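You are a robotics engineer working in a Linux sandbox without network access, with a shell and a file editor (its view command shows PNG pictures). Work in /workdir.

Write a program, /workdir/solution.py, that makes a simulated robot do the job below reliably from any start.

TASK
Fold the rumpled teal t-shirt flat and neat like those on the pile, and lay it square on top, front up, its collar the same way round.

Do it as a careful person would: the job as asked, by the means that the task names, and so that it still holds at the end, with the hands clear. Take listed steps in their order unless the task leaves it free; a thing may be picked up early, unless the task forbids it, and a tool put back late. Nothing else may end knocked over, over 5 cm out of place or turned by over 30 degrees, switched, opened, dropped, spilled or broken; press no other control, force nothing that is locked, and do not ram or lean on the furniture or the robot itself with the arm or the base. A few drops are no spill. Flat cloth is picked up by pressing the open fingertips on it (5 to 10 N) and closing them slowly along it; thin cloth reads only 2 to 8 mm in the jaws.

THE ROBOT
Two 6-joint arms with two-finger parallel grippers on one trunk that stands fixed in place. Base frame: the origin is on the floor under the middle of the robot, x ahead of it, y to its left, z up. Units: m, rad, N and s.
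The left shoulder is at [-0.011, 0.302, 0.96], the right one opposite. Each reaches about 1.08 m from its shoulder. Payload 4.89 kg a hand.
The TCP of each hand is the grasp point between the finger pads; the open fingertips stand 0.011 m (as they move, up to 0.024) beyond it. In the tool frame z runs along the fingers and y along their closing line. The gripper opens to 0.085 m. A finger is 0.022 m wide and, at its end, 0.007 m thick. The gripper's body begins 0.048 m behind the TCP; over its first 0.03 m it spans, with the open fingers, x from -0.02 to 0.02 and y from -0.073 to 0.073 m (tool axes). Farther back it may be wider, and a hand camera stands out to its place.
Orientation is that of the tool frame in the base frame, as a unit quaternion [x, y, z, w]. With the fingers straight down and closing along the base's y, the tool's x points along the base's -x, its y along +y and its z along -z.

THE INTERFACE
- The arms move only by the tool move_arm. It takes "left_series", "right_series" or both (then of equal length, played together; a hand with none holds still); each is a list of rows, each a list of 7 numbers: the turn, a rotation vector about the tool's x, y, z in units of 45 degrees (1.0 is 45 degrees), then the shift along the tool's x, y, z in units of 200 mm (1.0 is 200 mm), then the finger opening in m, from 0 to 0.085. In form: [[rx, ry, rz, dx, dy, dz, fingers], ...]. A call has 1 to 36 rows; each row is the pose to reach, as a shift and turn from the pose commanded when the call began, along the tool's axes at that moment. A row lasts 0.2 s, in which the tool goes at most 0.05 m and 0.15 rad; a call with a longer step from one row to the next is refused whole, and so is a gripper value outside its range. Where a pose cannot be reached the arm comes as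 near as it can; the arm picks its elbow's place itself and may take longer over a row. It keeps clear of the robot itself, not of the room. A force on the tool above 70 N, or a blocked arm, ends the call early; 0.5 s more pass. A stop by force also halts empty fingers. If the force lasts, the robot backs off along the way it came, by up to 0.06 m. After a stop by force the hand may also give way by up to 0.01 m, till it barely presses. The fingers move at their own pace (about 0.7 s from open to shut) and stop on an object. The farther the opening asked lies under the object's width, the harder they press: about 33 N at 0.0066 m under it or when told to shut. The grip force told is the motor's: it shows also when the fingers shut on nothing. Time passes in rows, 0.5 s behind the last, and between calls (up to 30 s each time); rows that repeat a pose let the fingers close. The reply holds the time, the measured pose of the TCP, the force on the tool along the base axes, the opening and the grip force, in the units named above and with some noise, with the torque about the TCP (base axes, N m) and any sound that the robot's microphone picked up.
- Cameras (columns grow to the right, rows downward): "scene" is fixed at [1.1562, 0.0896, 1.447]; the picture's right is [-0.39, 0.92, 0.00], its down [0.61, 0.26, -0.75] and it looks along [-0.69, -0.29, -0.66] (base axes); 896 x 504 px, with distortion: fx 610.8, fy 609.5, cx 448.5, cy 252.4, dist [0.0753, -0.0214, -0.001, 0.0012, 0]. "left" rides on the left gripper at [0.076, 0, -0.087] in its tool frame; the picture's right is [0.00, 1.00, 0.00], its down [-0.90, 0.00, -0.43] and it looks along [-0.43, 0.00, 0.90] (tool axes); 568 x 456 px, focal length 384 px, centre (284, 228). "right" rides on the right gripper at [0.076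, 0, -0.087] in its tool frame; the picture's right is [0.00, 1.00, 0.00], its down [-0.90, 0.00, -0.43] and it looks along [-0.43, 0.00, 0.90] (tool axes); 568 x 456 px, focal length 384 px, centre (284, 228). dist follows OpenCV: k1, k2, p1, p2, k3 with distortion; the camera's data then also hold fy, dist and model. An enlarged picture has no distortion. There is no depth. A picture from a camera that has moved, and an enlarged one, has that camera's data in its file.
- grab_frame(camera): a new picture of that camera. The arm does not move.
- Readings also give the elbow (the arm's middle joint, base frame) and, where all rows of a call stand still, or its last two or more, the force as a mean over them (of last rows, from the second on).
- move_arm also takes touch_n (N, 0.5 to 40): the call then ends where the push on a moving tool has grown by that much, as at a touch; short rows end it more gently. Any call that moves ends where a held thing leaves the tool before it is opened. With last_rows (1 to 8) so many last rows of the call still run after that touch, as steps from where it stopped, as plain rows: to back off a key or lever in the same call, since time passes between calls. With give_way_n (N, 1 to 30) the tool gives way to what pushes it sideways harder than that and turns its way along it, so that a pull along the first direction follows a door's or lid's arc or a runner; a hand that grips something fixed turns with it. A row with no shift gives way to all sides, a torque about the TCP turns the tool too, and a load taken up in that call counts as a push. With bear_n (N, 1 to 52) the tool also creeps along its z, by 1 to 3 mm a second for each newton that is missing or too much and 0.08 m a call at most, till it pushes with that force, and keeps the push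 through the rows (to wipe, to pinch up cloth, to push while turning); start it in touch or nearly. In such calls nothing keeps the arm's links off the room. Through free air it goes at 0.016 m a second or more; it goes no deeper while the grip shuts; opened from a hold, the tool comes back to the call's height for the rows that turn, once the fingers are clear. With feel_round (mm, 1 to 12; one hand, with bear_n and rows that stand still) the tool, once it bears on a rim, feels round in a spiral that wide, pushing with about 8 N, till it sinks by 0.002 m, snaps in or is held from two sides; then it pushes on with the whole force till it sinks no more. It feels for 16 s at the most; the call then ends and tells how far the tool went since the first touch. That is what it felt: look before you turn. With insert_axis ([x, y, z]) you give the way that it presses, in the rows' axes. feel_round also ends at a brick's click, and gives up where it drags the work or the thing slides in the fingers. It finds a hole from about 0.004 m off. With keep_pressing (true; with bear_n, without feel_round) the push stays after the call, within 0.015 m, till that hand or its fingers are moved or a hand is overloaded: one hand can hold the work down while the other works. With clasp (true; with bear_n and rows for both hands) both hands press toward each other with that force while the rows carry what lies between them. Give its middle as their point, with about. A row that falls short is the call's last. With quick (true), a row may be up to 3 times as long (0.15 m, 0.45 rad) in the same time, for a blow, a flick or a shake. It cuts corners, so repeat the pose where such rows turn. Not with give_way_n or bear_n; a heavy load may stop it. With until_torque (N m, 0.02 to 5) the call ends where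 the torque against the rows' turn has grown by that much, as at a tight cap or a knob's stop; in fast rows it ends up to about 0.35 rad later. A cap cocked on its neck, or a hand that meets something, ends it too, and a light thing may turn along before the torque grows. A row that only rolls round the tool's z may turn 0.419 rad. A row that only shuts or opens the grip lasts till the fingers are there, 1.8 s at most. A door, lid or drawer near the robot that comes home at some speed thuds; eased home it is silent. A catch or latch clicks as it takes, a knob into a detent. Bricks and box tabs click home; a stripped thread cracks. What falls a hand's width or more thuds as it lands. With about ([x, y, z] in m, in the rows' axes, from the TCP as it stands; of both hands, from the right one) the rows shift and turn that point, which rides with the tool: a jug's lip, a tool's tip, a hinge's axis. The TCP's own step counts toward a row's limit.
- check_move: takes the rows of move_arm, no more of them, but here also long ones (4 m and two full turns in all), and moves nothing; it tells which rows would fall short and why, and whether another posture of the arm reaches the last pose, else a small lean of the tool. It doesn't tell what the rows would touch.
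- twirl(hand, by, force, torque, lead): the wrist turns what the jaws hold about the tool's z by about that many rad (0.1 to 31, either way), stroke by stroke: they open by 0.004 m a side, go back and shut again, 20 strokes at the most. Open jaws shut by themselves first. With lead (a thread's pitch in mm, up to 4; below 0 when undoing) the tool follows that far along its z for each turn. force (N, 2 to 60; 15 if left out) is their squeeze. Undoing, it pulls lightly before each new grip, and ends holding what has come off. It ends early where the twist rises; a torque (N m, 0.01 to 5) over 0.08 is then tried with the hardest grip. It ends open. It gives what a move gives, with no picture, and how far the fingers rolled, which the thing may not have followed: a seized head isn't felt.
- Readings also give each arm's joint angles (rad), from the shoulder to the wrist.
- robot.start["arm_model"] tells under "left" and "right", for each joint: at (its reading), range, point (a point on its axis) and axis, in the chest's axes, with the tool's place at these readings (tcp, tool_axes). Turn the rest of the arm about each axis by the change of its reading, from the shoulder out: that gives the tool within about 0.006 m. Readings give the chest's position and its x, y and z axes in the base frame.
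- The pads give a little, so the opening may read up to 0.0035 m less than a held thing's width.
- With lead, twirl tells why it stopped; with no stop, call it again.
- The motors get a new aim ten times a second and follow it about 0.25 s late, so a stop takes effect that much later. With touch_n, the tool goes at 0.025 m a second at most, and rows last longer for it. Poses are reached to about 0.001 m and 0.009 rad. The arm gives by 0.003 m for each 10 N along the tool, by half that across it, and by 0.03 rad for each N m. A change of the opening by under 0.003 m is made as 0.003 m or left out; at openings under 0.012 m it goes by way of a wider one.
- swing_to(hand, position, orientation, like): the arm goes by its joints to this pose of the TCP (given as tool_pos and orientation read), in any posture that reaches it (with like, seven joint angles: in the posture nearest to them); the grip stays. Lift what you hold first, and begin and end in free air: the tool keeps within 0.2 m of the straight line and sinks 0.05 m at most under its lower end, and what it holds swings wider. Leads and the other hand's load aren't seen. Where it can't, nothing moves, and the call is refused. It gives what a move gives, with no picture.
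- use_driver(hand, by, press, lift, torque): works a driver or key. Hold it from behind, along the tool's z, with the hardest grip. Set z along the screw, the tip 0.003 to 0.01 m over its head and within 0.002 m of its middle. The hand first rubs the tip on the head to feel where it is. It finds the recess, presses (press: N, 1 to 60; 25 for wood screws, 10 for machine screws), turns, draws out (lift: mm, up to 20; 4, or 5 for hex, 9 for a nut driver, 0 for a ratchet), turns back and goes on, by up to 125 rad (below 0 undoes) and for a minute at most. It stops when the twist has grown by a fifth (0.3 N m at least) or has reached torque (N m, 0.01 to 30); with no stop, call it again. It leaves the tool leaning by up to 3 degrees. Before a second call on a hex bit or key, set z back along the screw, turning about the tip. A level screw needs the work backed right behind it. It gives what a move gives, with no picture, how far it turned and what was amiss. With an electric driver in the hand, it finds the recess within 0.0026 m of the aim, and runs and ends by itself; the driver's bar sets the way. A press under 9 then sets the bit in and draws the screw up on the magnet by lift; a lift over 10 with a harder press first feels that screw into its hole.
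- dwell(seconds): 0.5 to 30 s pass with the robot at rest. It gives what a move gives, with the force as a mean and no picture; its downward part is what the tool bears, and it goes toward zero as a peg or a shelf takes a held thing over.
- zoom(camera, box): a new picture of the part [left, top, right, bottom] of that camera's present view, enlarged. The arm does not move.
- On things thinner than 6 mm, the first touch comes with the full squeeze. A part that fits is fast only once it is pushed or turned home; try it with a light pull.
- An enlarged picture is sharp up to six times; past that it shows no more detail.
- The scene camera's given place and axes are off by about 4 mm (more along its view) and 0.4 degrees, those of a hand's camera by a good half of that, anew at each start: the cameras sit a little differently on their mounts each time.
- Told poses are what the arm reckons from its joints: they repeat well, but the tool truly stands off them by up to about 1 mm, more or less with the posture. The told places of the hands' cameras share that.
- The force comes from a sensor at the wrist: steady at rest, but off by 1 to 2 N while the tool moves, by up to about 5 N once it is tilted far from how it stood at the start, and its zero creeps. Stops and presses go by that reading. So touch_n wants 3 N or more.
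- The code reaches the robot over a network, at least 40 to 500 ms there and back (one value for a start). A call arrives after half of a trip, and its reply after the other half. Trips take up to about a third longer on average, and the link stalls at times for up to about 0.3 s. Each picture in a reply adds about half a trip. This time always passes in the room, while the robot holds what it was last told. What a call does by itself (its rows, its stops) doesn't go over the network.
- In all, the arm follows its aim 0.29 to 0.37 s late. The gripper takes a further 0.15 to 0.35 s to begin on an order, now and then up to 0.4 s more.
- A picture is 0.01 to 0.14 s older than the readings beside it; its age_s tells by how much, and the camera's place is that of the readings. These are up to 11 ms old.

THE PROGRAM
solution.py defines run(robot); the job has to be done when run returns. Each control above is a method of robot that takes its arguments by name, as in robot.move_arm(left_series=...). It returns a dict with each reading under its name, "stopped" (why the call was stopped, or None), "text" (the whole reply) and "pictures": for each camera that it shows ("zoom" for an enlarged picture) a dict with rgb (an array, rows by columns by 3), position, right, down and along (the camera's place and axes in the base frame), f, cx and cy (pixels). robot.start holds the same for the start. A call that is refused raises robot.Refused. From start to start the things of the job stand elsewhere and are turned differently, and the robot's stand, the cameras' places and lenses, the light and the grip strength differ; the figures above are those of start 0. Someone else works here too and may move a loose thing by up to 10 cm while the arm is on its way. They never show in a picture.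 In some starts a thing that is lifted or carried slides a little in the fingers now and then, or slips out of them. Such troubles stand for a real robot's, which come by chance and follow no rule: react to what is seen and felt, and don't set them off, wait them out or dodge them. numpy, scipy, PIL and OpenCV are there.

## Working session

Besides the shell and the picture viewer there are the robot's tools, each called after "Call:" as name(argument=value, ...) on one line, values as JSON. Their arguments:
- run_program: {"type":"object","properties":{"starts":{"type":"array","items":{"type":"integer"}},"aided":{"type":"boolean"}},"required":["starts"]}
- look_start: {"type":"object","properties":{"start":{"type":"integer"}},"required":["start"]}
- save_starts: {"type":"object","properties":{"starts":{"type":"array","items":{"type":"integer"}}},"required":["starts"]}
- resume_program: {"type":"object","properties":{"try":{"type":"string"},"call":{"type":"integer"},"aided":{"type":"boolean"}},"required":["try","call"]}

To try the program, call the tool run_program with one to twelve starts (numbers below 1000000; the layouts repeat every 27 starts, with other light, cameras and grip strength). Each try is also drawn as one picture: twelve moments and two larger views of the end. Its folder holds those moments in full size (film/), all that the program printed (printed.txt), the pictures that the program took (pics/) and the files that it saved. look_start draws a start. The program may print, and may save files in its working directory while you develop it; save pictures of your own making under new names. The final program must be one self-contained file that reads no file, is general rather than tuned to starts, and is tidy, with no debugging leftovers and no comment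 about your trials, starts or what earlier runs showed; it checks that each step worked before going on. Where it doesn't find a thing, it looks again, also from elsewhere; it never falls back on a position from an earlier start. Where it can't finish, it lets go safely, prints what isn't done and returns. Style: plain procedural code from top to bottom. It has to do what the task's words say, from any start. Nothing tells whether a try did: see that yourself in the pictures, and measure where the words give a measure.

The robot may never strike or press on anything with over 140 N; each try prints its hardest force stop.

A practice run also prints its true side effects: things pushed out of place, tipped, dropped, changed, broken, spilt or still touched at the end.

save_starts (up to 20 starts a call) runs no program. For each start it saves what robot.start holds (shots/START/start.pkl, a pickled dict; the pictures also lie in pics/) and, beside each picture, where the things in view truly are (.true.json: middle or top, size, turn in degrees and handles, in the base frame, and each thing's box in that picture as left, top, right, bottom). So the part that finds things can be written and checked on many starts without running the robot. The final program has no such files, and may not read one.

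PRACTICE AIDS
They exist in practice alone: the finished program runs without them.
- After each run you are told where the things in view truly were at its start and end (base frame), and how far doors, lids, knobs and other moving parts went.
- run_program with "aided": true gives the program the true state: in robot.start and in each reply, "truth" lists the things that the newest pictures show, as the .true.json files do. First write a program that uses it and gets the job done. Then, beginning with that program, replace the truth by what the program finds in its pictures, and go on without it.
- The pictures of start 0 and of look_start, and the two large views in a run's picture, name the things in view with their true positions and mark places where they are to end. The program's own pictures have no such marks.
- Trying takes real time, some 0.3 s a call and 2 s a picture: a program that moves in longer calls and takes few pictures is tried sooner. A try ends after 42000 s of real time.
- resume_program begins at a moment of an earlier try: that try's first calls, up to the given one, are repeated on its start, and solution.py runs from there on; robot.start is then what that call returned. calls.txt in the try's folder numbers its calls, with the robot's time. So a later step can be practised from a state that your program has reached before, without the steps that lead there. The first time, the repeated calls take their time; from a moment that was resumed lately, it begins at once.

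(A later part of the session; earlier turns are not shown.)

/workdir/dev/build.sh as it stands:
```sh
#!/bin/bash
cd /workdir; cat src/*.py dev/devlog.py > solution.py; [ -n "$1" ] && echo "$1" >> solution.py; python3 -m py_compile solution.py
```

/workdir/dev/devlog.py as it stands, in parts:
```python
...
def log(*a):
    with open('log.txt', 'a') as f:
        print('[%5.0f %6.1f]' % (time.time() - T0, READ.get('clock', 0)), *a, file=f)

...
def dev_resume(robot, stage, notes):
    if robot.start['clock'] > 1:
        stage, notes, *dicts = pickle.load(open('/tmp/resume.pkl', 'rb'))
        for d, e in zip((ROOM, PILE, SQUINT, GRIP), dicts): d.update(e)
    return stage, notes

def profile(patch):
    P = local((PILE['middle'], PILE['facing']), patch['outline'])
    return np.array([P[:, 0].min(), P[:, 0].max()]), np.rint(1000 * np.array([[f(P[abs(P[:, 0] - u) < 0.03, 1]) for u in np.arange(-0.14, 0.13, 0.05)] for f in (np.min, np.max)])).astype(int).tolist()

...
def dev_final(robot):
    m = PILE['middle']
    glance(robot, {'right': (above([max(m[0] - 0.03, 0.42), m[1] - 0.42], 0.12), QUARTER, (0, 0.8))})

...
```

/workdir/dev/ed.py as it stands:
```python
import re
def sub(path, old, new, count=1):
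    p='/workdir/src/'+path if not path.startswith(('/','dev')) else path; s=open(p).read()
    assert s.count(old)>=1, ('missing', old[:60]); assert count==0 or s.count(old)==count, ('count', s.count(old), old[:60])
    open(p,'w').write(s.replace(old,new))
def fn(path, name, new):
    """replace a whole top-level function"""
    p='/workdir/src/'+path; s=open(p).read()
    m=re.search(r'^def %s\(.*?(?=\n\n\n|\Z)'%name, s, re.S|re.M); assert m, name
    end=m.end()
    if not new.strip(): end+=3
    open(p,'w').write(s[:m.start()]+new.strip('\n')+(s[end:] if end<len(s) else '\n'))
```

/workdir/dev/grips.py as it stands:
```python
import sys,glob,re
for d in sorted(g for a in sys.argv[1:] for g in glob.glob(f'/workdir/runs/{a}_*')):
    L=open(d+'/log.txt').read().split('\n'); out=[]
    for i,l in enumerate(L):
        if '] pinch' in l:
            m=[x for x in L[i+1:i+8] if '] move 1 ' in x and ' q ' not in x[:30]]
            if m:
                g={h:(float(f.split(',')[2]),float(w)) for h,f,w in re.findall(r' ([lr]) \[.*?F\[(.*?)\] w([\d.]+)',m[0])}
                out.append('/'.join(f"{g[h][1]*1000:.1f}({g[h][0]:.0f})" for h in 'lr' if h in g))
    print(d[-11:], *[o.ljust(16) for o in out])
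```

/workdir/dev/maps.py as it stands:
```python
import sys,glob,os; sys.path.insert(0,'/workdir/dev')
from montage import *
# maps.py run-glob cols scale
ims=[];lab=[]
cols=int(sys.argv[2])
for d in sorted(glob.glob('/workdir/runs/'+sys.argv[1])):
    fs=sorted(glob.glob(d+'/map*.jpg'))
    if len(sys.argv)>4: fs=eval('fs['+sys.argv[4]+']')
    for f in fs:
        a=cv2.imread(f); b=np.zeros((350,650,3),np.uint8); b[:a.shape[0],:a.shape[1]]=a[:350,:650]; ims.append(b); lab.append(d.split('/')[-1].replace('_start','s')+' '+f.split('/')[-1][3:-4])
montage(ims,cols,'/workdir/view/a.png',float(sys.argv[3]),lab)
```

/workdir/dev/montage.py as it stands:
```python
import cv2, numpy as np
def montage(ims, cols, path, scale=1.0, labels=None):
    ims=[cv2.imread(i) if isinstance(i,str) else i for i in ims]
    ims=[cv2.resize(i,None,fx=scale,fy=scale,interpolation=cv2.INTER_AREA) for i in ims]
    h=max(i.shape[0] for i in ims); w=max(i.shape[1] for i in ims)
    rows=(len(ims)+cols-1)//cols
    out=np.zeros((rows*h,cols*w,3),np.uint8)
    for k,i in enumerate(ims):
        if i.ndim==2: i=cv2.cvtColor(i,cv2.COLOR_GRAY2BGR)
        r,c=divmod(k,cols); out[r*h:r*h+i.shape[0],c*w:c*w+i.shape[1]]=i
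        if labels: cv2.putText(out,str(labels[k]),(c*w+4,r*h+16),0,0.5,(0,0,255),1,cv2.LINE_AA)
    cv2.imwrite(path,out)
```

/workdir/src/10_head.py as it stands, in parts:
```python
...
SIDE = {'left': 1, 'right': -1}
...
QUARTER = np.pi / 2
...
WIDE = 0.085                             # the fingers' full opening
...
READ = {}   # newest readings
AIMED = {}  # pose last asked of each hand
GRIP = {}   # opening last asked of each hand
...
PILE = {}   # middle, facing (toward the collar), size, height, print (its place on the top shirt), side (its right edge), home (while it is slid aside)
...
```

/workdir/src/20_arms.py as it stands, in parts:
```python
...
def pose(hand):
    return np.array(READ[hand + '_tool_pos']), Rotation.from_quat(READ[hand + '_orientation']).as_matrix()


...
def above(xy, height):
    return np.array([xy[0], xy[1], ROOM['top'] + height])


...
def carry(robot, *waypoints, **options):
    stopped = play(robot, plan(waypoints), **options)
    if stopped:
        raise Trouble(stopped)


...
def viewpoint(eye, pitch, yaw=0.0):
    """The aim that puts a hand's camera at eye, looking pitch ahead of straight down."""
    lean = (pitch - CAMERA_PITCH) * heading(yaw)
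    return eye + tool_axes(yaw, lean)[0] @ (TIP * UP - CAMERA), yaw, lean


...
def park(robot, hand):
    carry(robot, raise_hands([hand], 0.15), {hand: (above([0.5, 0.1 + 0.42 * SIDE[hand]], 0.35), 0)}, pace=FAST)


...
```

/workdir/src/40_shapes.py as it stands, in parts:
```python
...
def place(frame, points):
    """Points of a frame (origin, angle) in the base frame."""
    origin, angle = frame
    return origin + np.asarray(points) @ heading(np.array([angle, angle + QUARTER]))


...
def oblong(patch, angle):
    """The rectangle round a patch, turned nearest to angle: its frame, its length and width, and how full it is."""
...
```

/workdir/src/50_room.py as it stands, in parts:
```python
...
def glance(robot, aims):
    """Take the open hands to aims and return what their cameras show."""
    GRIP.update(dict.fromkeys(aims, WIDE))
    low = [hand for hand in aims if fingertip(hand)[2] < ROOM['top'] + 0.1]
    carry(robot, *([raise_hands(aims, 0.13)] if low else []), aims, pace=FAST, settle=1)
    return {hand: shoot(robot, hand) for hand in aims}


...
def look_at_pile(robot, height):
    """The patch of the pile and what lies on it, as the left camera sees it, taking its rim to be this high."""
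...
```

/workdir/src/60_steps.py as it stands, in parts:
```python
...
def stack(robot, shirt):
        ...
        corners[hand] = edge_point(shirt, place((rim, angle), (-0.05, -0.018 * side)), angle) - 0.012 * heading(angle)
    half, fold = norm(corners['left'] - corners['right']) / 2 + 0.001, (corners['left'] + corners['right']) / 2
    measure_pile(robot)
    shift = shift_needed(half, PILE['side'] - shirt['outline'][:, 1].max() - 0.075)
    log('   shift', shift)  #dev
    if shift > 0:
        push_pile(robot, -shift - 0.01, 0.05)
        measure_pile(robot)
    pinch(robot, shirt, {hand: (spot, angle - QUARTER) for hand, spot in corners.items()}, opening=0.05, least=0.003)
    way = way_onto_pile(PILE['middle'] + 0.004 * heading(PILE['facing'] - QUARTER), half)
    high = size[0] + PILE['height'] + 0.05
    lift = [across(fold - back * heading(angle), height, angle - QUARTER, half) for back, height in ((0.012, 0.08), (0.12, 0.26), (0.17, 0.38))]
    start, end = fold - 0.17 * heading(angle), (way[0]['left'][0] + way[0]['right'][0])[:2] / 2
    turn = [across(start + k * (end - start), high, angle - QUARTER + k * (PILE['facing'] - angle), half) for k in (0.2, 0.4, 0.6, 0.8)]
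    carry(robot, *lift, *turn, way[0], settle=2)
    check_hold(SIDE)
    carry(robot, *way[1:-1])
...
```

View /workdir/view/b.png

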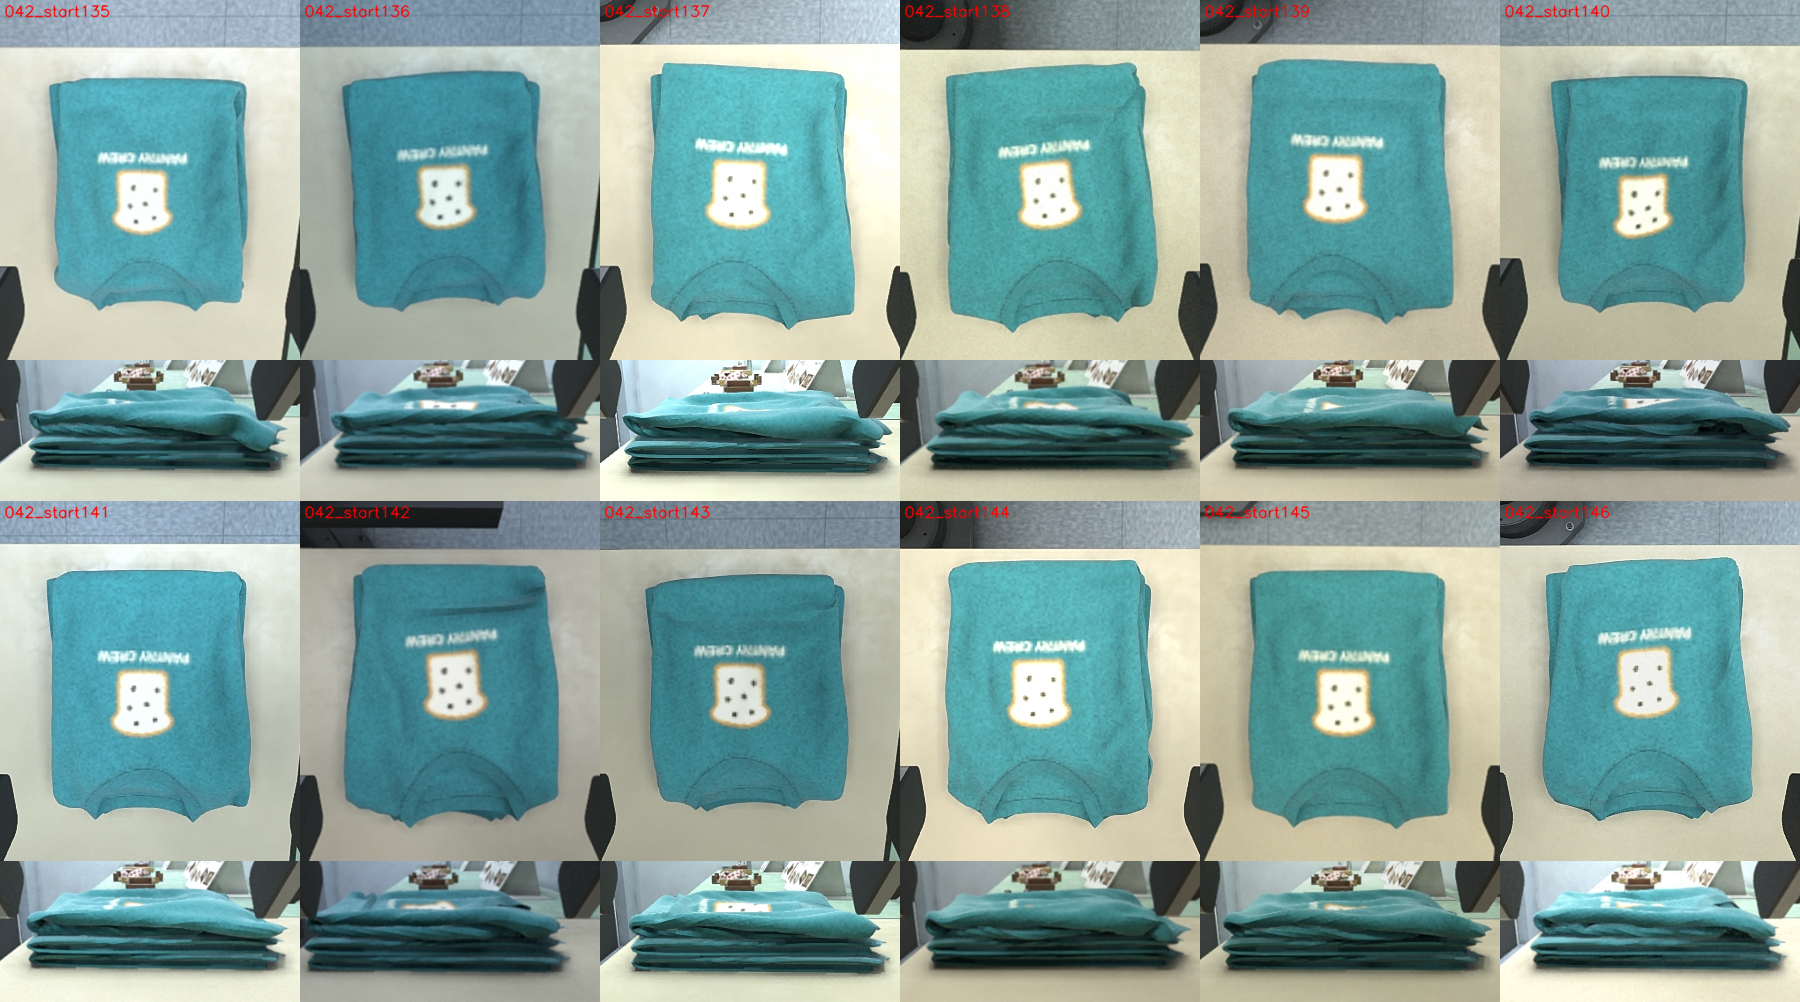

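```bash
cd /workdir && cat dev/res; grep -v -e ' move ' -e collar runs/042_start142/log.txt | cut -c1-220 | sed -n 20,140p; python3 dev/maps.py '042_start142' 6 0.45
```

```text
#!/bin/bash
for d in /workdir/runs/$1_start*; do echo "${d##*/} $(grep -m1 ' room ' $d/log.txt | sed 's/.*edge.: //') $(grep -m1 variant $d/log.txt | cut -c15-26)"; grep -E "${2:-\] pile|strip|packet|shift|stacked|back \[|print off|TROUB|FAULT}" $d/log.txt | head -${3:-14} | sed 's/^\[[^]]*\]//; s/0\././g; s/  */ /g; s/\(\.[0-9][0-9][0-9][0-9]\)[0-9]*/\1/g; s/array//' | cut -c1-170; done
[  492   56.9] pinch [ 0.77   0.219 -2.409 -2.409] [ 0.345 -0.164  0.733  0.733] 0.0
[  759   74.2] === stage 0 False
[  794   76.8] truth right [[0.828, 0.19, 0.753], [0.46, 0.2, 0.742], [0.303, -0.321, 0.748], [0.673, -0.312, 0.747]] [0.653, -0.46, 0.742] 0.81 0.776
[  794   76.8] look 0.281 cut 0.0 2 print 91
[  795   76.8]    near half 1.49 0.0027 0.0015 1.0
[  795   76.8]    side 1 0.69 [0.667 0.25 ]
[  795   76.8] pinch [ 0.556  0.168 -1.635 -1.635] [ 0.518 -0.429  1.507  1.507] 0.0
[ 1026   92.7] === stage 1 False
[ 1031   95.2] truth right [[0.472, 0.212, 0.742], [0.705, 0.203, 0.744], [0.579, -0.34, 0.749], [0.355, -0.294, 0.743]] [0.682, -0.45, 0.742] 0.7 0.77
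[ 1032   95.2] look 0.239 cut 0.0 2 print 0
[ 1032   95.2]    near half 1.57 0.0051 0.0012 1.0
[ 1032   95.2]    side 1 0.698 [0.679 0.235]
[ 1032   95.2]    far edge 1.588 half 0.115 bulge 0.015
[ 1032   95.2] pinch [ 0.464  0.197 -1.571 -1.571] [ 0.356 -0.272  1.571  1.571] 0.0
[ 1237  109.2] === stage 2 False
[ 1259  111.7] truth right [[0.595, 0.206, 0.747], [0.631, 0.204, 0.744], [0.517, -0.332, 0.754], [0.69, -0.293, 0.759]] [0.616, -0.445, 0.742] 0.46 0.778
[ 1259  111.7] look 0.153 cut 0.0 2 print 0
[ 1259  111.7]    strip [ 0.62 -0.12] 1.583 [0.676 0.246] 0.92 width 0.235 taper -0.012
[ 1259  111.7] pinch [0.525 0.198 0.011 0.011] [0.714 0.2   0.011 0.011] 0.0
[ 1310  117.6] pinch [0.713 0.196 0.011 0.011] 0.0
[ 1640  132.8] === stage 3 False
[ 1670  135.6] truth right [[0.583, -0.396, 0.76], [0.646, -0.41, 0.754], [0.519, -0.317, 0.75], [0.695, -0.275, 0.753]] [0.619, -0.431, 0.742] 0.24 0.793
[ 1670  135.6] look 0.08 cut 0.0 2 print 0
[ 1670  135.6]    packet [ 0.626 -0.269] 1.562 [0.342 0.256] 0.91
[ 1673  138.2] pile [0.412 0.486] 0.009 [0.353 0.276]
[ 1673  138.2]    top shirt [-0.001  0.001]
[ 1673  138.2]    shift 0.36
[ 1683  148.5] pile [0.418 0.109] 0.014 [0.351 0.277]
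[ 1683  148.5]    top shirt [0.002 0.001]
[ 1683  148.5] pinch [ 0.525 -0.123 -0.008 -0.008] [ 0.736 -0.117 -0.008 -0.008] 0.0
[ 2204  175.4]    stacked [0.376 0.299] 0.8660896985993136 (array([-0.193,  0.191]), [[-134, -134, -136, -140, -143, -139], [134, 141, 147, 150, 157, 160]])
[ 2206  178.0] truth right [[0.528, 0.212, 0.781], [0.55, 0.012, 0.781], [0.534, 0.159, 0.782], [0.465, 0.074, 0.791]] [0.594, 0.155, 0.781] 0.29 0.824
[ 2234  188.2]    stacked [0.374 0.297] 0.8695371531460153 (array([-0.193,  0.19 ]), [[-134, -132, -136, -140, -143, -137], [134, 141, 147, 148, 151, 151]])
[ 2259  197.2]    stacked [0.375 0.296] 0.8644030449177069 (array([-0.193,  0.191]), [[-134, -132, -136, -140, -143, -139], [134, 141, 145, 146, 149, 149]])
[ 2281  205.1]    stacked [0.375 0.296] 0.8647128068489439 (array([-0.193,  0.191]), [[-134, -134, -136, -142, -143, -139], [134, 141, 145, 145, 147, 147]])
[ 2281  205.1]    print off [ 0.    -0.003]
[ 2319  215.7]    back [ 0.004 -0.001] 0.035
[ 2319  215.7] FAULT the shirt stands out over the pile
[ 2320  217.4] pinch [0.416 0.486 0.    0.   ] 0.0
[ 2570  238.4] === stage 0 False
[ 2579  240.7] truth right [[0.528, -0.012, 0.742], [0.535, -0.029, 0.748], [0.663, -0.01, 0.77], [0.615, 0.052, 0.748]] [0.66, -0.079, 0.742] 0.15 0.869
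[ 2579  240.7] look 0.046 cut 0.0 2 print 12
[ 2581  244.4] pinch [0.453 0.048 1.571 1.571] 0.0
[ 2686  260.6] pinch [ 0.45   0.012 -1.571 -1.571] 0.0
[ 2808  277.5]    span 0.71 2.0
[ 2857  283.9] === stage 0 False
[ 2866  286.5] truth right [[0.58, -0.29, 0.757], [0.658, -0.416, 0.742], [0.321, -0.2, 0.741], [0.74, 0.241, 0.755]] [0.473, 0.117, 0.744] 0.65 0.794
[ 2866  286.5] look 0.224 cut 0.0 2 print 0
[ 2866  286.5]    near half 1.69 0.0123 0.0053 0.74
[ 2868  289.3] pinch [ 0.331 -0.217  1.571  1.571] 0.0
[ 2980  305.9] pinch [ 0.573 -0.014 -1.571 -1.571] 0.0
[ 3123  320.2]    span 0.69 3.5999999999999996
[ 3198  326.8] === stage 0 False
[ 3209  329.3] truth right [[0.356, 0.145, 0.742], [0.327, -0.316, 0.741], [0.761, -0.468, 0.752], [0.79, 0.129, 0.748]] [0.645, -0.135, 0.746] 0.69 0.771
[ 3209  329.3] look 0.237 cut 0.0 2 print 0
[ 3209  329.3] pinch [ 0.366  0.124 -1.571 -1.571] [ 0.767 -0.48   1.571  1.571] 0.0
[ 3362  345.6]    span 0.71 0.09999999999999998
[ 3435  352.2] === stage 0 False
[ 3445  354.8] truth right [[0.766, 0.239, 0.742], [0.434, -0.087, 0.761], [0.768, -0.478, 0.754], [0.305, -0.023, 0.742]] [0.463, -0.368, 0.744] 0.58 0.782
[ 3445  354.8] look 0.196 cut 0.0 2 print 0
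[ 3445  354.8]    side 1 0.679 [0.67  0.179]
[ 3445  354.8] pinch [ 0.767  0.216 -2.355 -2.355] [ 0.357 -0.195  0.787  0.787] 0.0
[ 3592  371.9] === stage 0 False
[ 3599  374.4] truth right [[0.804, 0.197, 0.754], [0.516, 0.081, 0.742], [0.305, -0.326, 0.741], [0.659, -0.32, 0.747]] [0.637, -0.456, 0.742] 0.73 0.77
[ 3599  374.4] look 0.254 cut 0.0 2 print 93
[ 3599  374.4]    side 1 0.595 [0.586 0.181]
[ 3599  374.4]    side -1 0.674 [0.661 0.208]
[ 3599  374.4] pinch [ 0.821  0.171 -1.6   -1.216] [ 0.805 -0.385  1.542  1.734] 0.0
[ 3764  390.9] === stage 0 False
[ 3779  393.4] truth right [[0.823, 0.2, 0.779], [0.478, 0.114, 0.741], [0.286, -0.363, 0.744], [0.689, -0.302, 0.746]] [0.656, -0.459, 0.742] 0.79 0.779
[ 3779  393.4] look 0.272 cut 0.0 2 print 92
[ 3779  393.4]    side 1 0.618 [0.607 0.188]
[ 3779  393.4]    side -1 0.683 [0.659 0.254]
[ 3779  393.4] pinch [ 0.835  0.186 -1.589 -0.917] [ 0.825 -0.383  1.552  1.84 ] 0.001
[ 3932  410.8] === stage 0 False
[ 3946  413.3] truth right [[0.83, 0.2, 0.748], [0.4, 0.159, 0.742], [0.283, -0.372, 0.751], [0.688, -0.314, 0.747]] [0.65, -0.467, 0.742] 0.86 0.768
[ 3946  413.3] look 0.299 cut 0.0 2 print 98
[ 3946  413.3]    near half 1.62 0.0027 0.001 1.0
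[ 3946  413.3]    side 1 0.675 [0.658 0.226]
[ 3946  413.3] pinch [ 0.491  0.147 -1.53  -1.53 ] [ 0.515 -0.451  1.612  1.612] 0.0
[ 4075  429.6] === stage 1 False
[ 4087  433.1] truth right [[0.469, 0.232, 0.751], [0.692, 0.21, 0.751], [0.583, -0.338, 0.752], [0.345, -0.298, 0.741]] [0.681, -0.443, 0.742] 0.72 0.766
[ 4087  433.1] look 0.244 cut 0.0 2 print 0
[ 4087  433.1]    near half 1.54 0.0054 0.001 1.0
[ 4087  433.1]    side 1 0.705 [0.687 0.231]
[ 4087  433.1]    far edge 1.569 half 0.119 bulge 0.011
[ 4087  433.1] pinch [ 0.48   0.217 -1.571 -1.571] [ 0.35  -0.277  1.571  1.571] 0.0
[ 4190  446.4] === stage 2 False
[ 4202  448.9] truth right [[0.599, 0.225, 0.75], [0.628, 0.213, 0.76], [0.523, -0.332, 0.748], [0.687, -0.302, 0.767]] [0.62, -0.436, 0.742] 0.47 0.767
[ 4202  448.9] look 0.156 cut 0.0 2 print 0
[ 4202  448.9]    strip [ 0.628 -0.113] 1.557 [0.682 0.258] 0.89 width 0.237 taper -0.055
[ 4202  448.9] pinch [ 0.54   0.21  -0.008 -0.008] [ 0.719  0.204 -0.008 -0.008] 0.0
[ 4419  468.3] === stage 3 False
[ 4439  471.1] truth right [[0.609, -0.429, 0.749], [0.63, -0.415, 0.756], [0.525, -0.321, 0.746], [0.688, -0.289, 0.762]] [0.622, -0.424, 0.742] 0.24 0.784
[ 4439  471.1] look 0.082 cut 0.0 2 print 0
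[ 4439  471.1]    packet [ 0.625 -0.27 ] 1.557 [0.344 0.261] 0.91
[ 4441  473.6] pile [0.415 0.482] -0.0 [0.352 0.282]
[ 4441  473.6]    top shirt [-0.001  0.004]
[ 4442  473.6]    shift 0.36
[ 4453  483.9] pile [0.416 0.11 ] 0.008 [0.354 0.276]
[ 4453  483.9]    top shirt [0.    0.001]
[ 4453  483.9] pinch [ 0.518 -0.118 -0.014 -0.014] [ 0.737 -0.114 -0.014 -0.014] 0.0
[ 4715  507.7]    stacked [0.362 0.316] 0.8413350583956919 (array([-0.18,  0.18]), [[-134, -133, -139, -147, -156, -156], [130, 139, 147, 155, 157, 158]])
[ 4717  510.4] truth right [[0.548, 0.203, 0.785], [0.538, 0.004, 0.781], [0.526, 0.138, 0.785], [0.465, 0.078, 0.784]] [0.574, 0.131, 0.781] 0.28 0.816
[ 4771  526.5]    stacked [0.362 0.3  ] 0.8683793738489871 (array([-0.18,  0.18]), [[-134, -134, -139, -143, -146, -148], [130, 137, 145, 149, 151, 150]])
[ 4814  540.2]    stacked [0.36  0.294] 0.8834278155706727 (array([-0.18 ,  0.178]), [[-134, -133, -139, -143, -146, -146], [130, 137, 145, 145, 145, 146]])
[ 4814  540.2]    print off [-0.007  0.005]
[ 4856  550.0]    back [ 0.003 -0.002] -0.0
[ 4856  550.0] FAULT None
[ 4860  555.4] truth right [[0.552, 0.571, 0.79], [0.546, 0.391, 0.781], [0.529, 0.509, 0.785], [0.467, 0.451, 0.784]] [0.576, 0.501, 0.781] 0.28 0.819
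[ 4862  559.5] END None
```

View /workdir/view/a.png

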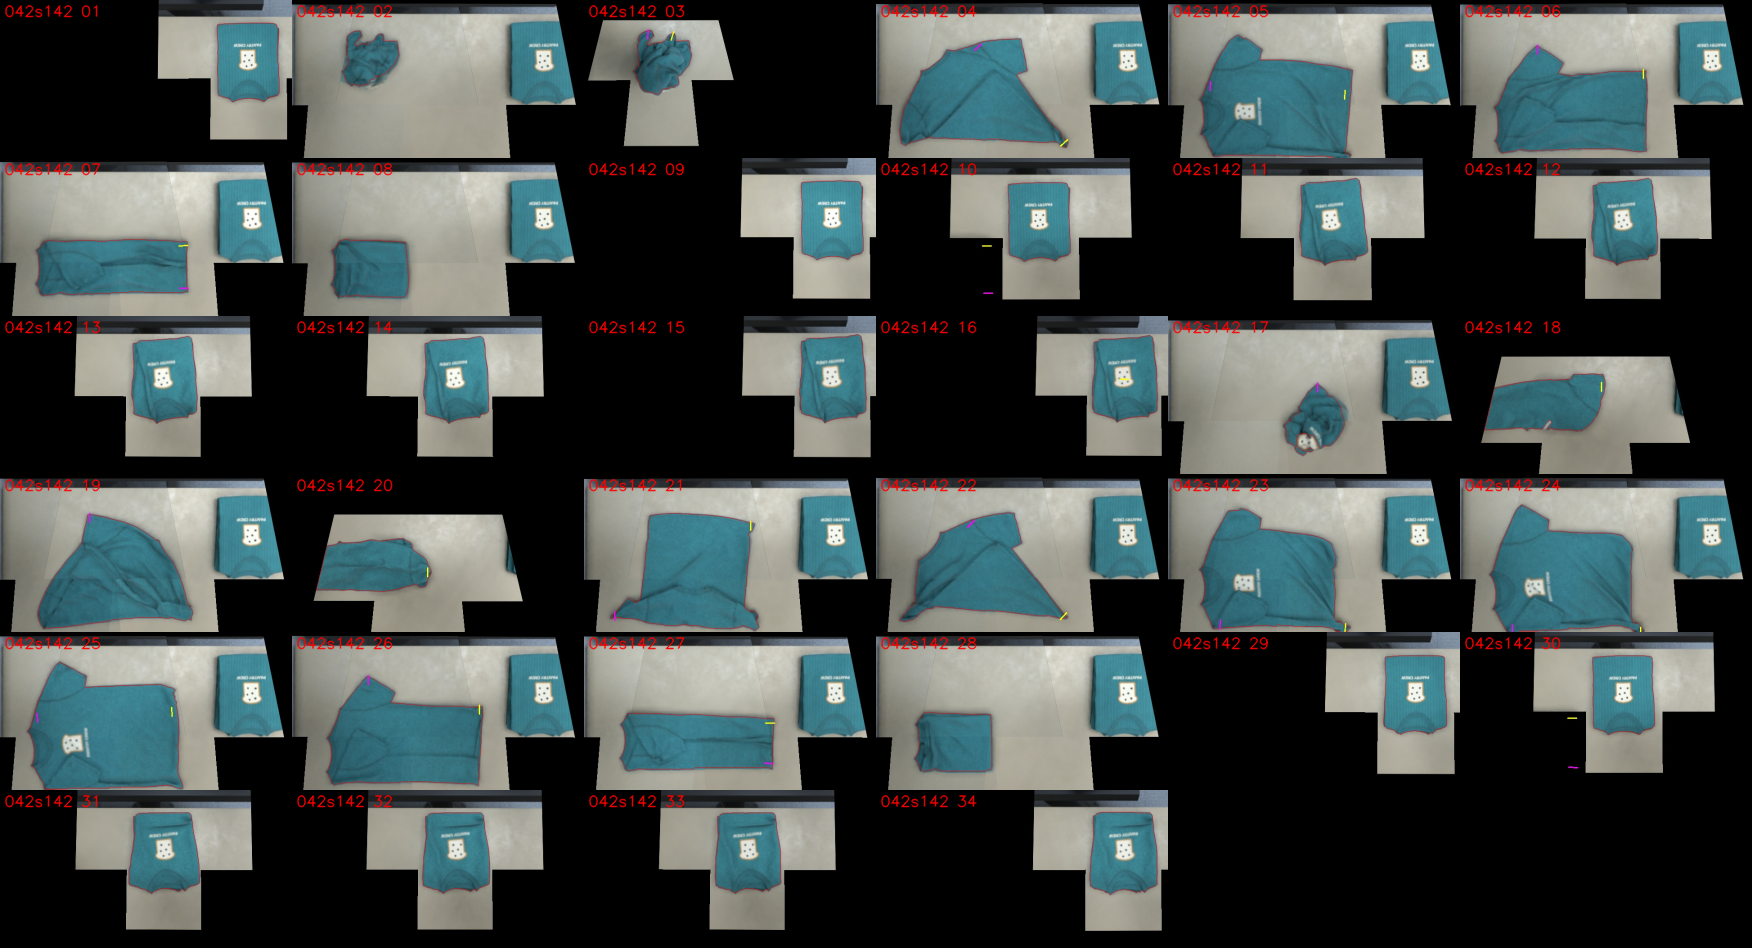

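```bash
cd /workdir && dev/lg 042_start142 111 176 250; python3 dev/grips.py 042; for d in runs/042*; do grep truth $d/log.txt | tail -1 | awk -v d=$d '{print d, $(NF-1), $NF}'; done; grep -c TROUBLE runs/042*/log.txt
```

```text
111.7] move 8 q l [.39 .111 1.299] ln[-.17 .] off[-2 -1 -1]5 F[.8, -.4, .2] w.0853 r [.391 -.325 1.299] ln[-.17 .] off[-1 -1 0]4 F[-.2, -.4, .1] w.0853 
111.7] truth right [[.595, .206, .747], [.631, .204, .744], [.517, -.332, .754], [.69, -.293, .759]] [.616, -.445, .742] .46 .778
111.7] look .153 cut .0 2 print 0
111.7] strip [.62 -.12] 1.583 [.676 .246] .92 width .235 taper -.012
111.7] pinch [.525 .198 .011 .011] [.714 .2 .011 .011] .0
115.8] move 12 q l [.525 .198 .744] ln[.07 .] off[0 0 2]7 F[-.8, .8, 4.7] w.0401 r [.712 .201 .745] ln[-.06 .] off[-2 1 2]4 F[-.7, .0, 3.0] w.0405 
117.6] move 1 l [.526 .198 .746] ln[.07 -.] off[1 -1 4]11 F[-.4, .1, 8.0] w.0041 r [.712 .201 .746] ln[-.06 -.] off[-2 1 5]5 F[-.2, -1.9, 5.9] w.0024 
117.6] pinch [.713 .196 .011 .011] .0
120.1] move 1 r [.712 .201 .747] ln[-.06 -.] off[-2 1 6]4 F[-.5, -.2, -.1] w.05 
121.6] move 3 q r [.71 .196 .744] ln[-.06 -.] off[-2 1 2]4 F[-.4, -.6, .8] w.05 
124.5] move 1 r [.711 .196 .746] ln[-.05 .] off[-2 1 5]8 F[.7, -.5, 6.8] w.0037 
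129.6] move 21 l [.532 -.378 .766] ln[.23 -.] off[0 -1 -1]6 F[.1, 1.4, -.7] w.0037 r [.718 -.371 .767] ln[-. .] off[-1 0 0]4 F[-.2, .1, -.4] w.0037 
131.3] move 1 l [.532 -.378 .766] ln[.23 -.] off[0 0 -1]6 F[-.3, .8, -1.1] w.0357 r [.717 -.371 .767] ln[-. .] off[-1 0 0]6 F[-.3, -.1, .1] w.0347 
132.8] move 3 l [.532 -.419 .769] ln[.23 -.14] off[0 -1 -1]6 F[-.2, 1.0, -.9] w.0357 r [.718 -.411 .768] ln[. -.06] off[-1 0 0]6 F[.0, .2, -.2] w.0347 
132.8] === stage 3 False
135.6] move 8 q l [.391 .111 1.299] ln[-.17 -.] off[-2 -1 -1]5 F[.1, -1.0, .4] w.0853 r [.391 -.325 1.299] ln[-.17 -.] off[-1 -1 0]6 F[-.3, -.7, .0] w.0853 
135.6] truth right [[.583, -.396, .76], [.646, -.41, .754], [.519, -.317, .75], [.695, -.275, .753]] [.619, -.431, .742] .24 .793
135.6] look .08 cut .0 2 print 0
135.6] packet [.626 -.269] 1.562 [.342 .256] .91
138.2] move 5 q l [.443 .486 1.19] ln[-.42 -.] off[-2 -1 1]5 F[.7, -1.1, 1.6] w.0853 
138.2] pile [.412 .486] .009 [.353 .276]
138.2] top shirt [-.001 .001]
138.2] shift .36
141.5] move 8 q l [.41 .668 .741] ln[. -.05] off[0 0 1]5 F[-.2, -.1, -.2] w.0853 
146.2] move 18 l [.412 .322 .85] ln[.01 -.05] off[-1 -1 0]6 F[.1, -.1, -.6] w.0853 
148.5] move 7 q l [.443 .116 1.189] ln[-.41 .] off[-2 -1 -1]10 F[.6, -1.2, 1.3] w.0853 
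148.5] pile [.418 .109] .014 [.351 .277]
148.5] top shirt [.002 .001]
148.5] pinch [.525 -.123 -.008 -.008] [.736 -.117 -.008 -.008] .0
151.9] move 10 q r [.734 -.116 .744] ln[-.12 .] off[-2 1 1]3 F[-.9, -.4, 1.2] w.0503 l [.526 -.126 .747] ln[.01 -.01] off[1 -2 5]15 F[-1.3, -1.9, 10.7] w.0517 
154.3] move 1 r [.735 -.116 .746] ln[-.12 -.] off[-1 1 4]4 F[-.2, .0, 7.5] w.0037 l [.527 -.125 .751] ln[.01 -.01] off[1 -2 8]13 F[1.2, -.6, 16.1] w.0105 
155.5] move 1 r [.735 -.116 .746] ln[-.12 -.] off[-1 1 4]4 F[-.2, -.2, 7.6] w.0037 l [.527 -.125 .751] ln[.01 -.01] off[1 -2 8]13 F[1.1, -.5, 16.1] w.0105 
162.0] move 28 l [.605 .214 1.176] ln[. .] off[-1 -1 0]5 F[-.1, -.3, -.9] w.0085 r [.608 .002 1.176] ln[. .] off[-2 0 1]5 F[-.2, .2, -1.1] w.0031 
166.0] move 15 l [.266 .209 .802] ln[.12 .33] off[1 -1 1]16 F[3.4, 1.1, 4.9] w.0088 r [.266 -.003 .802] ln[.5 .01] off[-1 0 1]2 F[.2, 2.3, -.6] w.0031 
168.2] move 1 l [.266 .209 .801] ln[.12 .34] off[1 -1 1]15 F[-.1, .5, -.9] w.0347 r [.266 -.003 .802] ln[.5 .01] off[-2 0 1]2 F[-.3, 1.4, -.5] w.0354 
169.5] move 2 l [.228 .209 .817] ln[.1 .36] off[0 0 -1]7 F[.1, 1.0, -1.0] w.0347 r [.229 -.004 .808] ln[.5 .01] off[-2 0 1]2 F[-.3, 1.2, -.7] w.0354 
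171.8] move 7 q l [.227 .208 1.039] ln[-.08 .09] off[-1 -1 -1]5 F[.1, -.2, -.4] w.0347 r [.498 -.2 1.09] ln[. .01] off[-2 0 0]6 F[-.5, .2, -.7] w.0354 
173.8] move 5 q l [.444 .109 1.189] ln[-.41 -.] off[-2 -1 -1]4 F[.4, -1.3, 1.4] w.0853 
175.4] move 2 q l [.444 .114 1.209] ln[-.41 .] off[-2 -1 0]5 F[.6, -1.6, 1.6] w.0853 
175.4] stacked [.376 .299] .8660896985993136 (([-.193, .191]), [[-134, -134, -136, -140, -143, -139], [134, 141, 147, 150, 157, 160]])
42_start135 2.5(7)/1.5(9)    4.0(5)/3.6(7)    5.1(7)/4.4(9)    4.0(7)/4.0(9)    3.6(10)/3.2(6)   6.8(12)/6.8(12) 
42_start136 2.3(6)/0.3(9)    50.2(0)          60.7(0)          4.0(5)/3.6(7)    5.6(8)/4.3(7)    3.6(8)/3.6(6)    3.6(8)/6.9(7)    8.3(13)/6.3(12) 
42_start137 2.5(6)/0.8(11)   50.0(0)          4.5(5)/4.0(8)    4.0(8)/4.5(11)   4.5(9)/3.5(7)    2.7(8)/3.2(6)    50.0(-0)         5.5(13)/7.3(12) 
42_start138 2.7(8)/0.0(9)    50.4(-0)         3.9(6)/3.9(10)   3.9(8)/3.6(12)   3.6(10)/3.6(8)   3.3(8)/3.9(8)    8.1(12)/7.2(9)  
42_start139 4.8(10)/2.1(10)  3.9(6)/4.8(8)    5.7(8)/5.7(9)    3.3(7)/4.5(10)   3.3(8)/3.6(6)    7.2(12)/6.9(9)  
42_start140 2.0(7)/0.9(8)    49.9(0)          4.4(6)/4.4(6)    4.4(7)/5.3(8)    3.5(6)/3.5(8)    3.3(8)/5.3(6)    8.8(12)/5.9(10) 
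42_start141 2.0(8)/0.0(10)   50.0(-0)         3.6(7)/4.0(7)    4.0(9)/4.0(9)    3.6(7)/4.0(7)    3.6(11)/4.4(7)   7.2(11)/5.6(13) 
42_start142 2.4(10)/3.7(12)  3.7(3)/4.1(7)    4.1(10)/4.8(10)  3.1(8)/4.8(8)    4.1(8)/2.4(6)    50.0(-0)         10.5(16)/3.7(8)  6.5(8)           2.4(9)           3.7(10)          3.1(6)           4.1(8)           3.7(10)/3.7(8)   3.7(3)/4.8(9)    4.1(3)/4.1(9)    2.7(7)/4.1(10)   5.1(12)/5.4(12)  3.7(8)/3.7(10)   6.5(8)/5.4(8)    8.2(13)/6.1(12) 
42_start143 2.5(8)/2.9(9)    4.0(7)/4.0(5)    4.7(9)/4.0(8)    3.2(8)/3.6(6)    4.0(6)/5.5(6)    7.6(11)/7.2(10) 
42_start144 2.4(6)/0.0(10)   50.0(-0)         4.1(6)/3.7(7)    3.7(8)/4.1(10)   3.1(8)/3.1(9)    4.4(10)/4.4(9)   6.8(12)/6.8(14) 
42_start145 3.3(8)/0.0(10)   50.8(0)          3.5(5)/3.5(9)    3.5(7)/4.0(11)   4.0(8)/4.0(8)    3.5(8)/4.4(7)    5.9(13)/5.9(11) 
42_start146 2.3(8)/4.4(10)   4.0(5)/4.4(7)    3.6(7)/3.6(8)    4.8(6)/3.6(7)    2.7(8)/4.8(7)    50.4(0)          7.1(12)/6.3(5)  
runs/042_start135 0.27 0.823
runs/042_start136 0.26 0.82
runs/042_start137 0.27 0.818
runs/042_start138 0.27 0.821
runs/042_start139 0.27 0.82
runs/042_start140 0.27 0.817
runs/042_start141 0.27 0.822
runs/042_start142 0.28 0.819
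runs/042_start143 0.26 0.819
runs/042_start144 0.28 0.823
runs/042_start145 0.28 0.819
runs/042_start146 0.25 0.822
runs/042_start135/log.txt:0
runs/042_start136/log.txt:0
runs/042_start137/log.txt:0
runs/042_start138/log.txt:0
runs/042_start139/log.txt:0
runs/042_start140/log.txt:0
runs/042_start141/log.txt:0
runs/042_start142/log.txt:0
runs/042_start143/log.txt:0
runs/042_start144/log.txt:0
runs/042_start145/log.txt:0
runs/042_start146/log.txt:0
```

View /workdir/runs/042_start139/film.png

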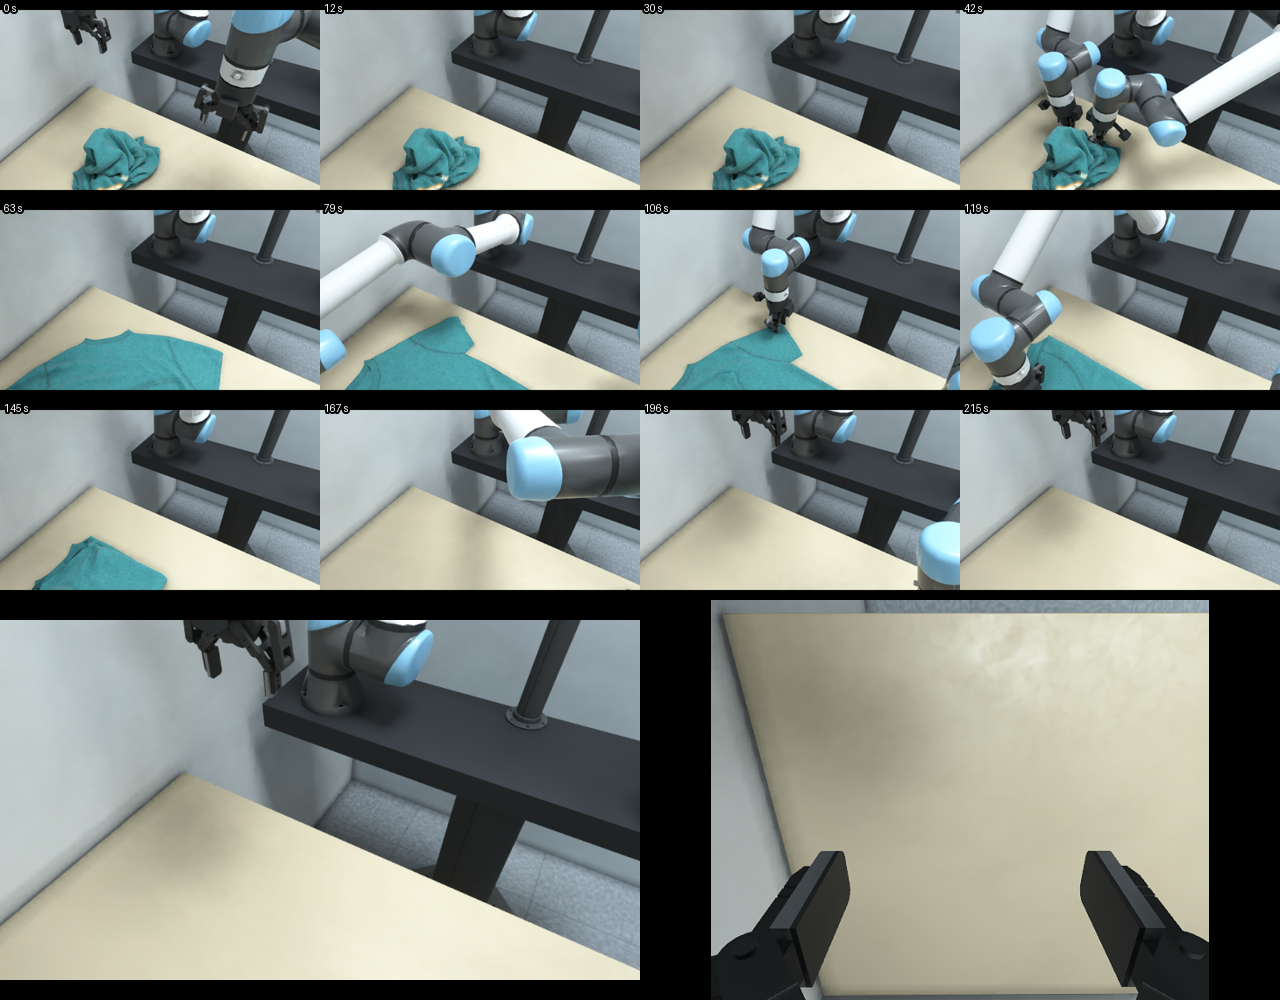

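```bash
cd /workdir && ls runs/042_start139/film; tail -22 runs/042_start139/calls.txt | cut -c1-150; ls runs | tr '\n' ' ' | tail -c 1500
```

```text
00_0s.png
01_12s.png
02_30s.png
03_42s.png
04_63s.png
05_79s.png
06_106s.png
07_119s.png
08_145s.png
09_167s.png
10_196s.png
11_215s.png
85 177.8 s grab_frame
86 180.1 s move_arm
87 180.3 s grab_frame
88 182.8 s move_arm
89 185.1 s move_arm
90 187.9 s move_arm
91 190.2 s move_arm
92 190.3 s grab_frame
93 192.8 s move_arm
94 195.7 s move_arm
95 197.9 s move_arm
96 198.1 s grab_frame
97 200.7 s move_arm
98 203.5 s move_arm
99 205.7 s move_arm
100 205.9 s grab_frame
101 207.6 s move_arm
102 208.6 s move_arm
103 210.8 s move_arm
104 211.0 s grab_frame
105 212.7 s move_arm
106 215.0 s move_arm
t6 017_start7 017_start8 017_start9 018_start3 019_start3 020_start3 021_start3 022_start3 023_start3 024_start3 025_start0 025_start2 025_start3 025_start4 025_start6 025_start7 026_start4 027_start4 028_start0 028_start1 028_start10 028_start3 028_start7 028_start9 029_start1 029_start10 029_start11 029_start3 029_start7 029_start9 030_start10 030_start11 030_start2 030_start3 030_start7 030_start9 031_start11 032_start11 033_start0 033_start10 033_start2 033_start4 033_start7 033_start9 034_start0 034_start10 034_start2 034_start4 034_start7 034_start9 035_start0 035_start10 035_start2 035_start4 035_start7 035_start9 036_start1 036_start12 036_start13 036_start14 036_start18 036_start19 036_start21 036_start22 036_start24 036_start3 036_start6 036_start7 037_start1 037_start12 037_start14 037_start19 037_start24 037_start7 038_start11 038_start12 038_start15 038_start16 038_start17 038_start19 038_start20 038_start24 038_start25 038_start26 038_start5 038_start7 039_start31 039_start34 039_start35 039_start36 039_start37 039_start39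 039_start45 039_start49 039_start50 039_start51 039_start56 039_start61 040_start105 040_start115 040_start120 040_start66 040_start73 040_start78 040_start81 040_start83 040_start84 040_start85 040_start88 040_start93 041_start66 041_start73 041_start81 041_start83 041_start85 041_start86 042_start135 042_start136 042_start137 042_start138 042_start139 042_start140 042_start141 042_start142 042_start143 042_start144 042_start145 042_start146 
```

```bash
cd /workdir && python3 - <<'EOF'
exec(open('dev/ed.py').read())
sub('60_steps.py',"for hand, spot in corners.items()}, opening=0.05, least=0.003)","for hand, spot in corners.items()}, opening=0.05, least=0.0047)")
EOF
cp $(ls runs/042_start139/ck_*.pkl | tail -1) /tmp/resume.pkl
cat > /tmp/exp.py <<'EOF'
def survey_top(robot, tag):
    patch = look_at_pile(robot, PILE['height'] + 0.01)
    log(tag, 'stacked', *oblong(patch, PILE['facing'])[1:], profile(patch))
    m = PILE['middle']
    for dy in -0.05, 0.05:
        glance(robot, {'left': viewpoint(above([m[0] - 0.03, m[1] + dy], 0.42), 0.1)})
    dev_final(robot); park(robot, 'right')

def run(robot):
    READ.update(robot.start)
    AIMED.update({hand: pose(hand) for hand in SIDE})
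    dev_resume(robot, 0, 0)
    GRIP.update(dict.fromkeys(SIDE, WIDE))
    park(robot, 'right')
    survey_top(robot, 'before')
    frame = PILE['middle'], PILE['facing']
    for depth in 0.014, 0.006:
        GRIP['left'] = 0.06
        for v in -0.1, 0.0, 0.1:
            for u in -0.11, 0.0, 0.11:
                at = lambda h: {'left': (above(place(frame, (u, v)), PILE['height'] + h), PILE['facing'] - QUARTER)}
                carry(robot, at(0.07), at(0.04), at(0.025), at(depth), settle=2)
                carry(robot, at(0.07))
        survey_top(robot, 'after %g' % depth)
EOF
dev/build.sh "$(cat /tmp/exp.py)"
```

```text
(no output)
```

Call:
resume_program(try="042_start139", call=104, aided=true)

```text
start 139: the program ran to its end; ended at 317 s after 64 calls; force stops 0; side effects: none; picture: runs/043_start139/film.png
truly, at the start (base frame, m): rumpled teal t-shirt middle [0.655, -0.273, 0.783], its own corners (two of the hem, then the upper outer ends) [[0.524, -0.256, 0.745], [0.681, -0.263, 0.747], [0.553, -0.378, 0.742], [0.579, -0.204, 0.741]], the middle of its top edge [0.79, -0.32, 0.746], 14% lying open
truly, at the end (base frame, m): rumpled teal t-shirt middle [0.604, 0.481, 0.791], its own corners (two of the hem, then the upper outer ends) [[0.755, 0.577, 0.783], [0.752, 0.413, 0.784], [0.697, 0.528, 0.795], [0.698, 0.449, 0.786]], the middle of its top edge [0.776, 0.463, 0.781], 28% lying open; folded teal t-shirt middle [0.621, 0.486, 0.769], turned -89.0 degrees
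```

```bash
cd /workdir && grep -e truth -e stacked runs/043_start139/log.txt | cut -c1-250; grep ' move ' runs/043_start139/log.txt | grep -v ' q ' | awk 'NR%2==1' | cut -c1-120; ls runs/043_start139/pics | grep png | tr '\n' ' '; python3 - <<'EOF'
import cv2,glob,numpy as np
f=sorted(glob.glob('runs/043_start139/pics/*.png'))
f=[x for x in f if not x.split('/')[-1].startswith('000')][-12:]
ims=[cv2.resize(cv2.imread(x),(454,365)) for x in f]
cv2.imwrite('view/a.png',np.vstack([np.hstack(ims[i:i+4]) for i in (0,4,8)]))
EOF
```

```text
[ 1278  215.3] before stacked [0.364 0.288] 0.8811622405372406 (array([-0.178,  0.185]), [[-136, -139, -145, -145, -146, -146], [126, 126, 127, 135, 138, 140]])
[ 1282  221.0] truth right [[0.757, 0.575, 0.787], [0.754, 0.411, 0.79], [0.696, 0.528, 0.796], [0.699, 0.449, 0.786]] [0.777, 0.463, 0.781] 0.27 0.82
[ 1476  261.5] after 0.014 stacked [0.364 0.298] 0.8593369717530791 (array([-0.178,  0.185]), [[-136, -139, -147, -151, -154, -152], [126, 126, 127, 135, 138, 140]])
[ 1480  267.1] truth right [[0.756, 0.576, 0.786], [0.753, 0.411, 0.784], [0.696, 0.528, 0.796], [0.698, 0.449, 0.786]] [0.777, 0.462, 0.781] 0.27 0.813
[ 1741  308.3] after 0.006 stacked [0.364 0.298] 0.8612913931705878 (array([-0.18 ,  0.183]), [[-134, -139, -147, -151, -154, -154], [126, 126, 127, 137, 138, 142]])
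[ 1745  314.1] truth right [[0.755, 0.577, 0.783], [0.752, 0.413, 0.784], [0.697, 0.528, 0.795], [0.698, 0.449, 0.786]] [0.776, 0.463, 0.781] 0.28 0.813
[ 1294  227.9] move 17    l [0.501 0.386 0.793] ln[-0. -0.] off[ 1  0 -1]3 F[0.4, -0.8, 0.8] w0.0603 g0.5 
[ 1315  231.5] move 8    l [0.612 0.387 0.793] ln[0. 0.] off[2 0 0]3 F[0.7, -0.8, 1.1] w0.0603 g0.4 
[ 1342  235.1] move 8    l [0.721 0.388 0.793] ln[0. 0.] off[1 0 0]3 F[0.9, 0.3, 1.4] w0.0603 g0.1 
[ 1363  239.3] move 11    l [0.5   0.486 0.793] ln[0. 0.] off[1 0 0]3 F[0.7, 0.1, 0.0] w0.0603 g0.2 
[ 1382  242.9] move 8    l [0.61  0.487 0.793] ln[0. 0.] off[1 0 0]3 F[0.8, 0.4, 1.2] w0.0603 g0.0 
[ 1400  246.5] move 8    l [0.72  0.488 0.793] ln[0. 0.] off[1 0 0]3 F[1.2, 0.0, 0.5] w0.0603 g0.1 
[ 1420  250.7] move 11    l [0.499 0.586 0.793] ln[0. 0.] off[1 0 0]3 F[1.6, 0.1, 1.8] w0.0603 g0.1 
[ 1441  254.3] move 8    l [0.609 0.587 0.793] ln[0. 0.] off[1 0 0]3 F[1.3, -0.5, 1.8] w0.0603 g0.5 
[ 1463  257.9] move 8    l [0.719 0.588 0.794] ln[0. 0.] off[1 0 1]3 F[0.1, 0.2, 0.6] w0.0603 g0.6 
[ 1496  274.0] move 17    l [0.501 0.386 0.786] ln[0. 0.] off[2 0 1]2 F[0.3, -0.3, 3.0] w0.0609 g0.7 
[ 1525  278.4] move 8    l [0.613 0.387 0.786] ln[0. 0.] off[3 0 1]4 F[0.0, -0.3, 3.8] w0.0609 g1.1 
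[ 1555  282.1] move 8    l [0.722 0.389 0.787] ln[-0.  0.] off[3 1 2]4 F[0.6, 0.2, 6.1] w0.0609 g1.0 
[ 1581  286.3] move 11    l [0.501 0.486 0.785] ln[-0.  0.] off[2 0 0]3 F[0.9, 0.1, 1.3] w0.0603 g0.2 
[ 1608  289.9] move 8    l [0.611 0.487 0.785] ln[0. 0.] off[2 0 0]2 F[-0.3, 0.3, 4.2] w0.0609 g1.0 
[ 1635  293.5] move 8    l [0.721 0.489 0.785] ln[0. 0.] off[2 1 0]0 F[1.7, -0.3, 1.8] w0.0603 g0.0 
[ 1664  297.7] move 11    l [0.499 0.586 0.786] ln[-0.  0.] off[1 0 1]3 F[0.4, 1.0, 5.9] w0.0609 g1.6 
[ 1695  301.3] move 8    l [0.61  0.588 0.786] ln[0. 0.] off[2 1 1]4 F[-0.4, -0.9, 5.1] w0.0603 g0.4 
[ 1723  304.9] move 8    l [0.72  0.588 0.786] ln[-0.  0.] off[2 0 1]4 F[1.1, -0.9, 3.6] w0.0603 g0.3 
131_right.png 134_left.png 136_left.png 138_left.png 141_right.png 165_left.png 167_left.png 169_left.png 171_right.png 195_left.png 197_left.png 199_left.png 201_right.png 
```

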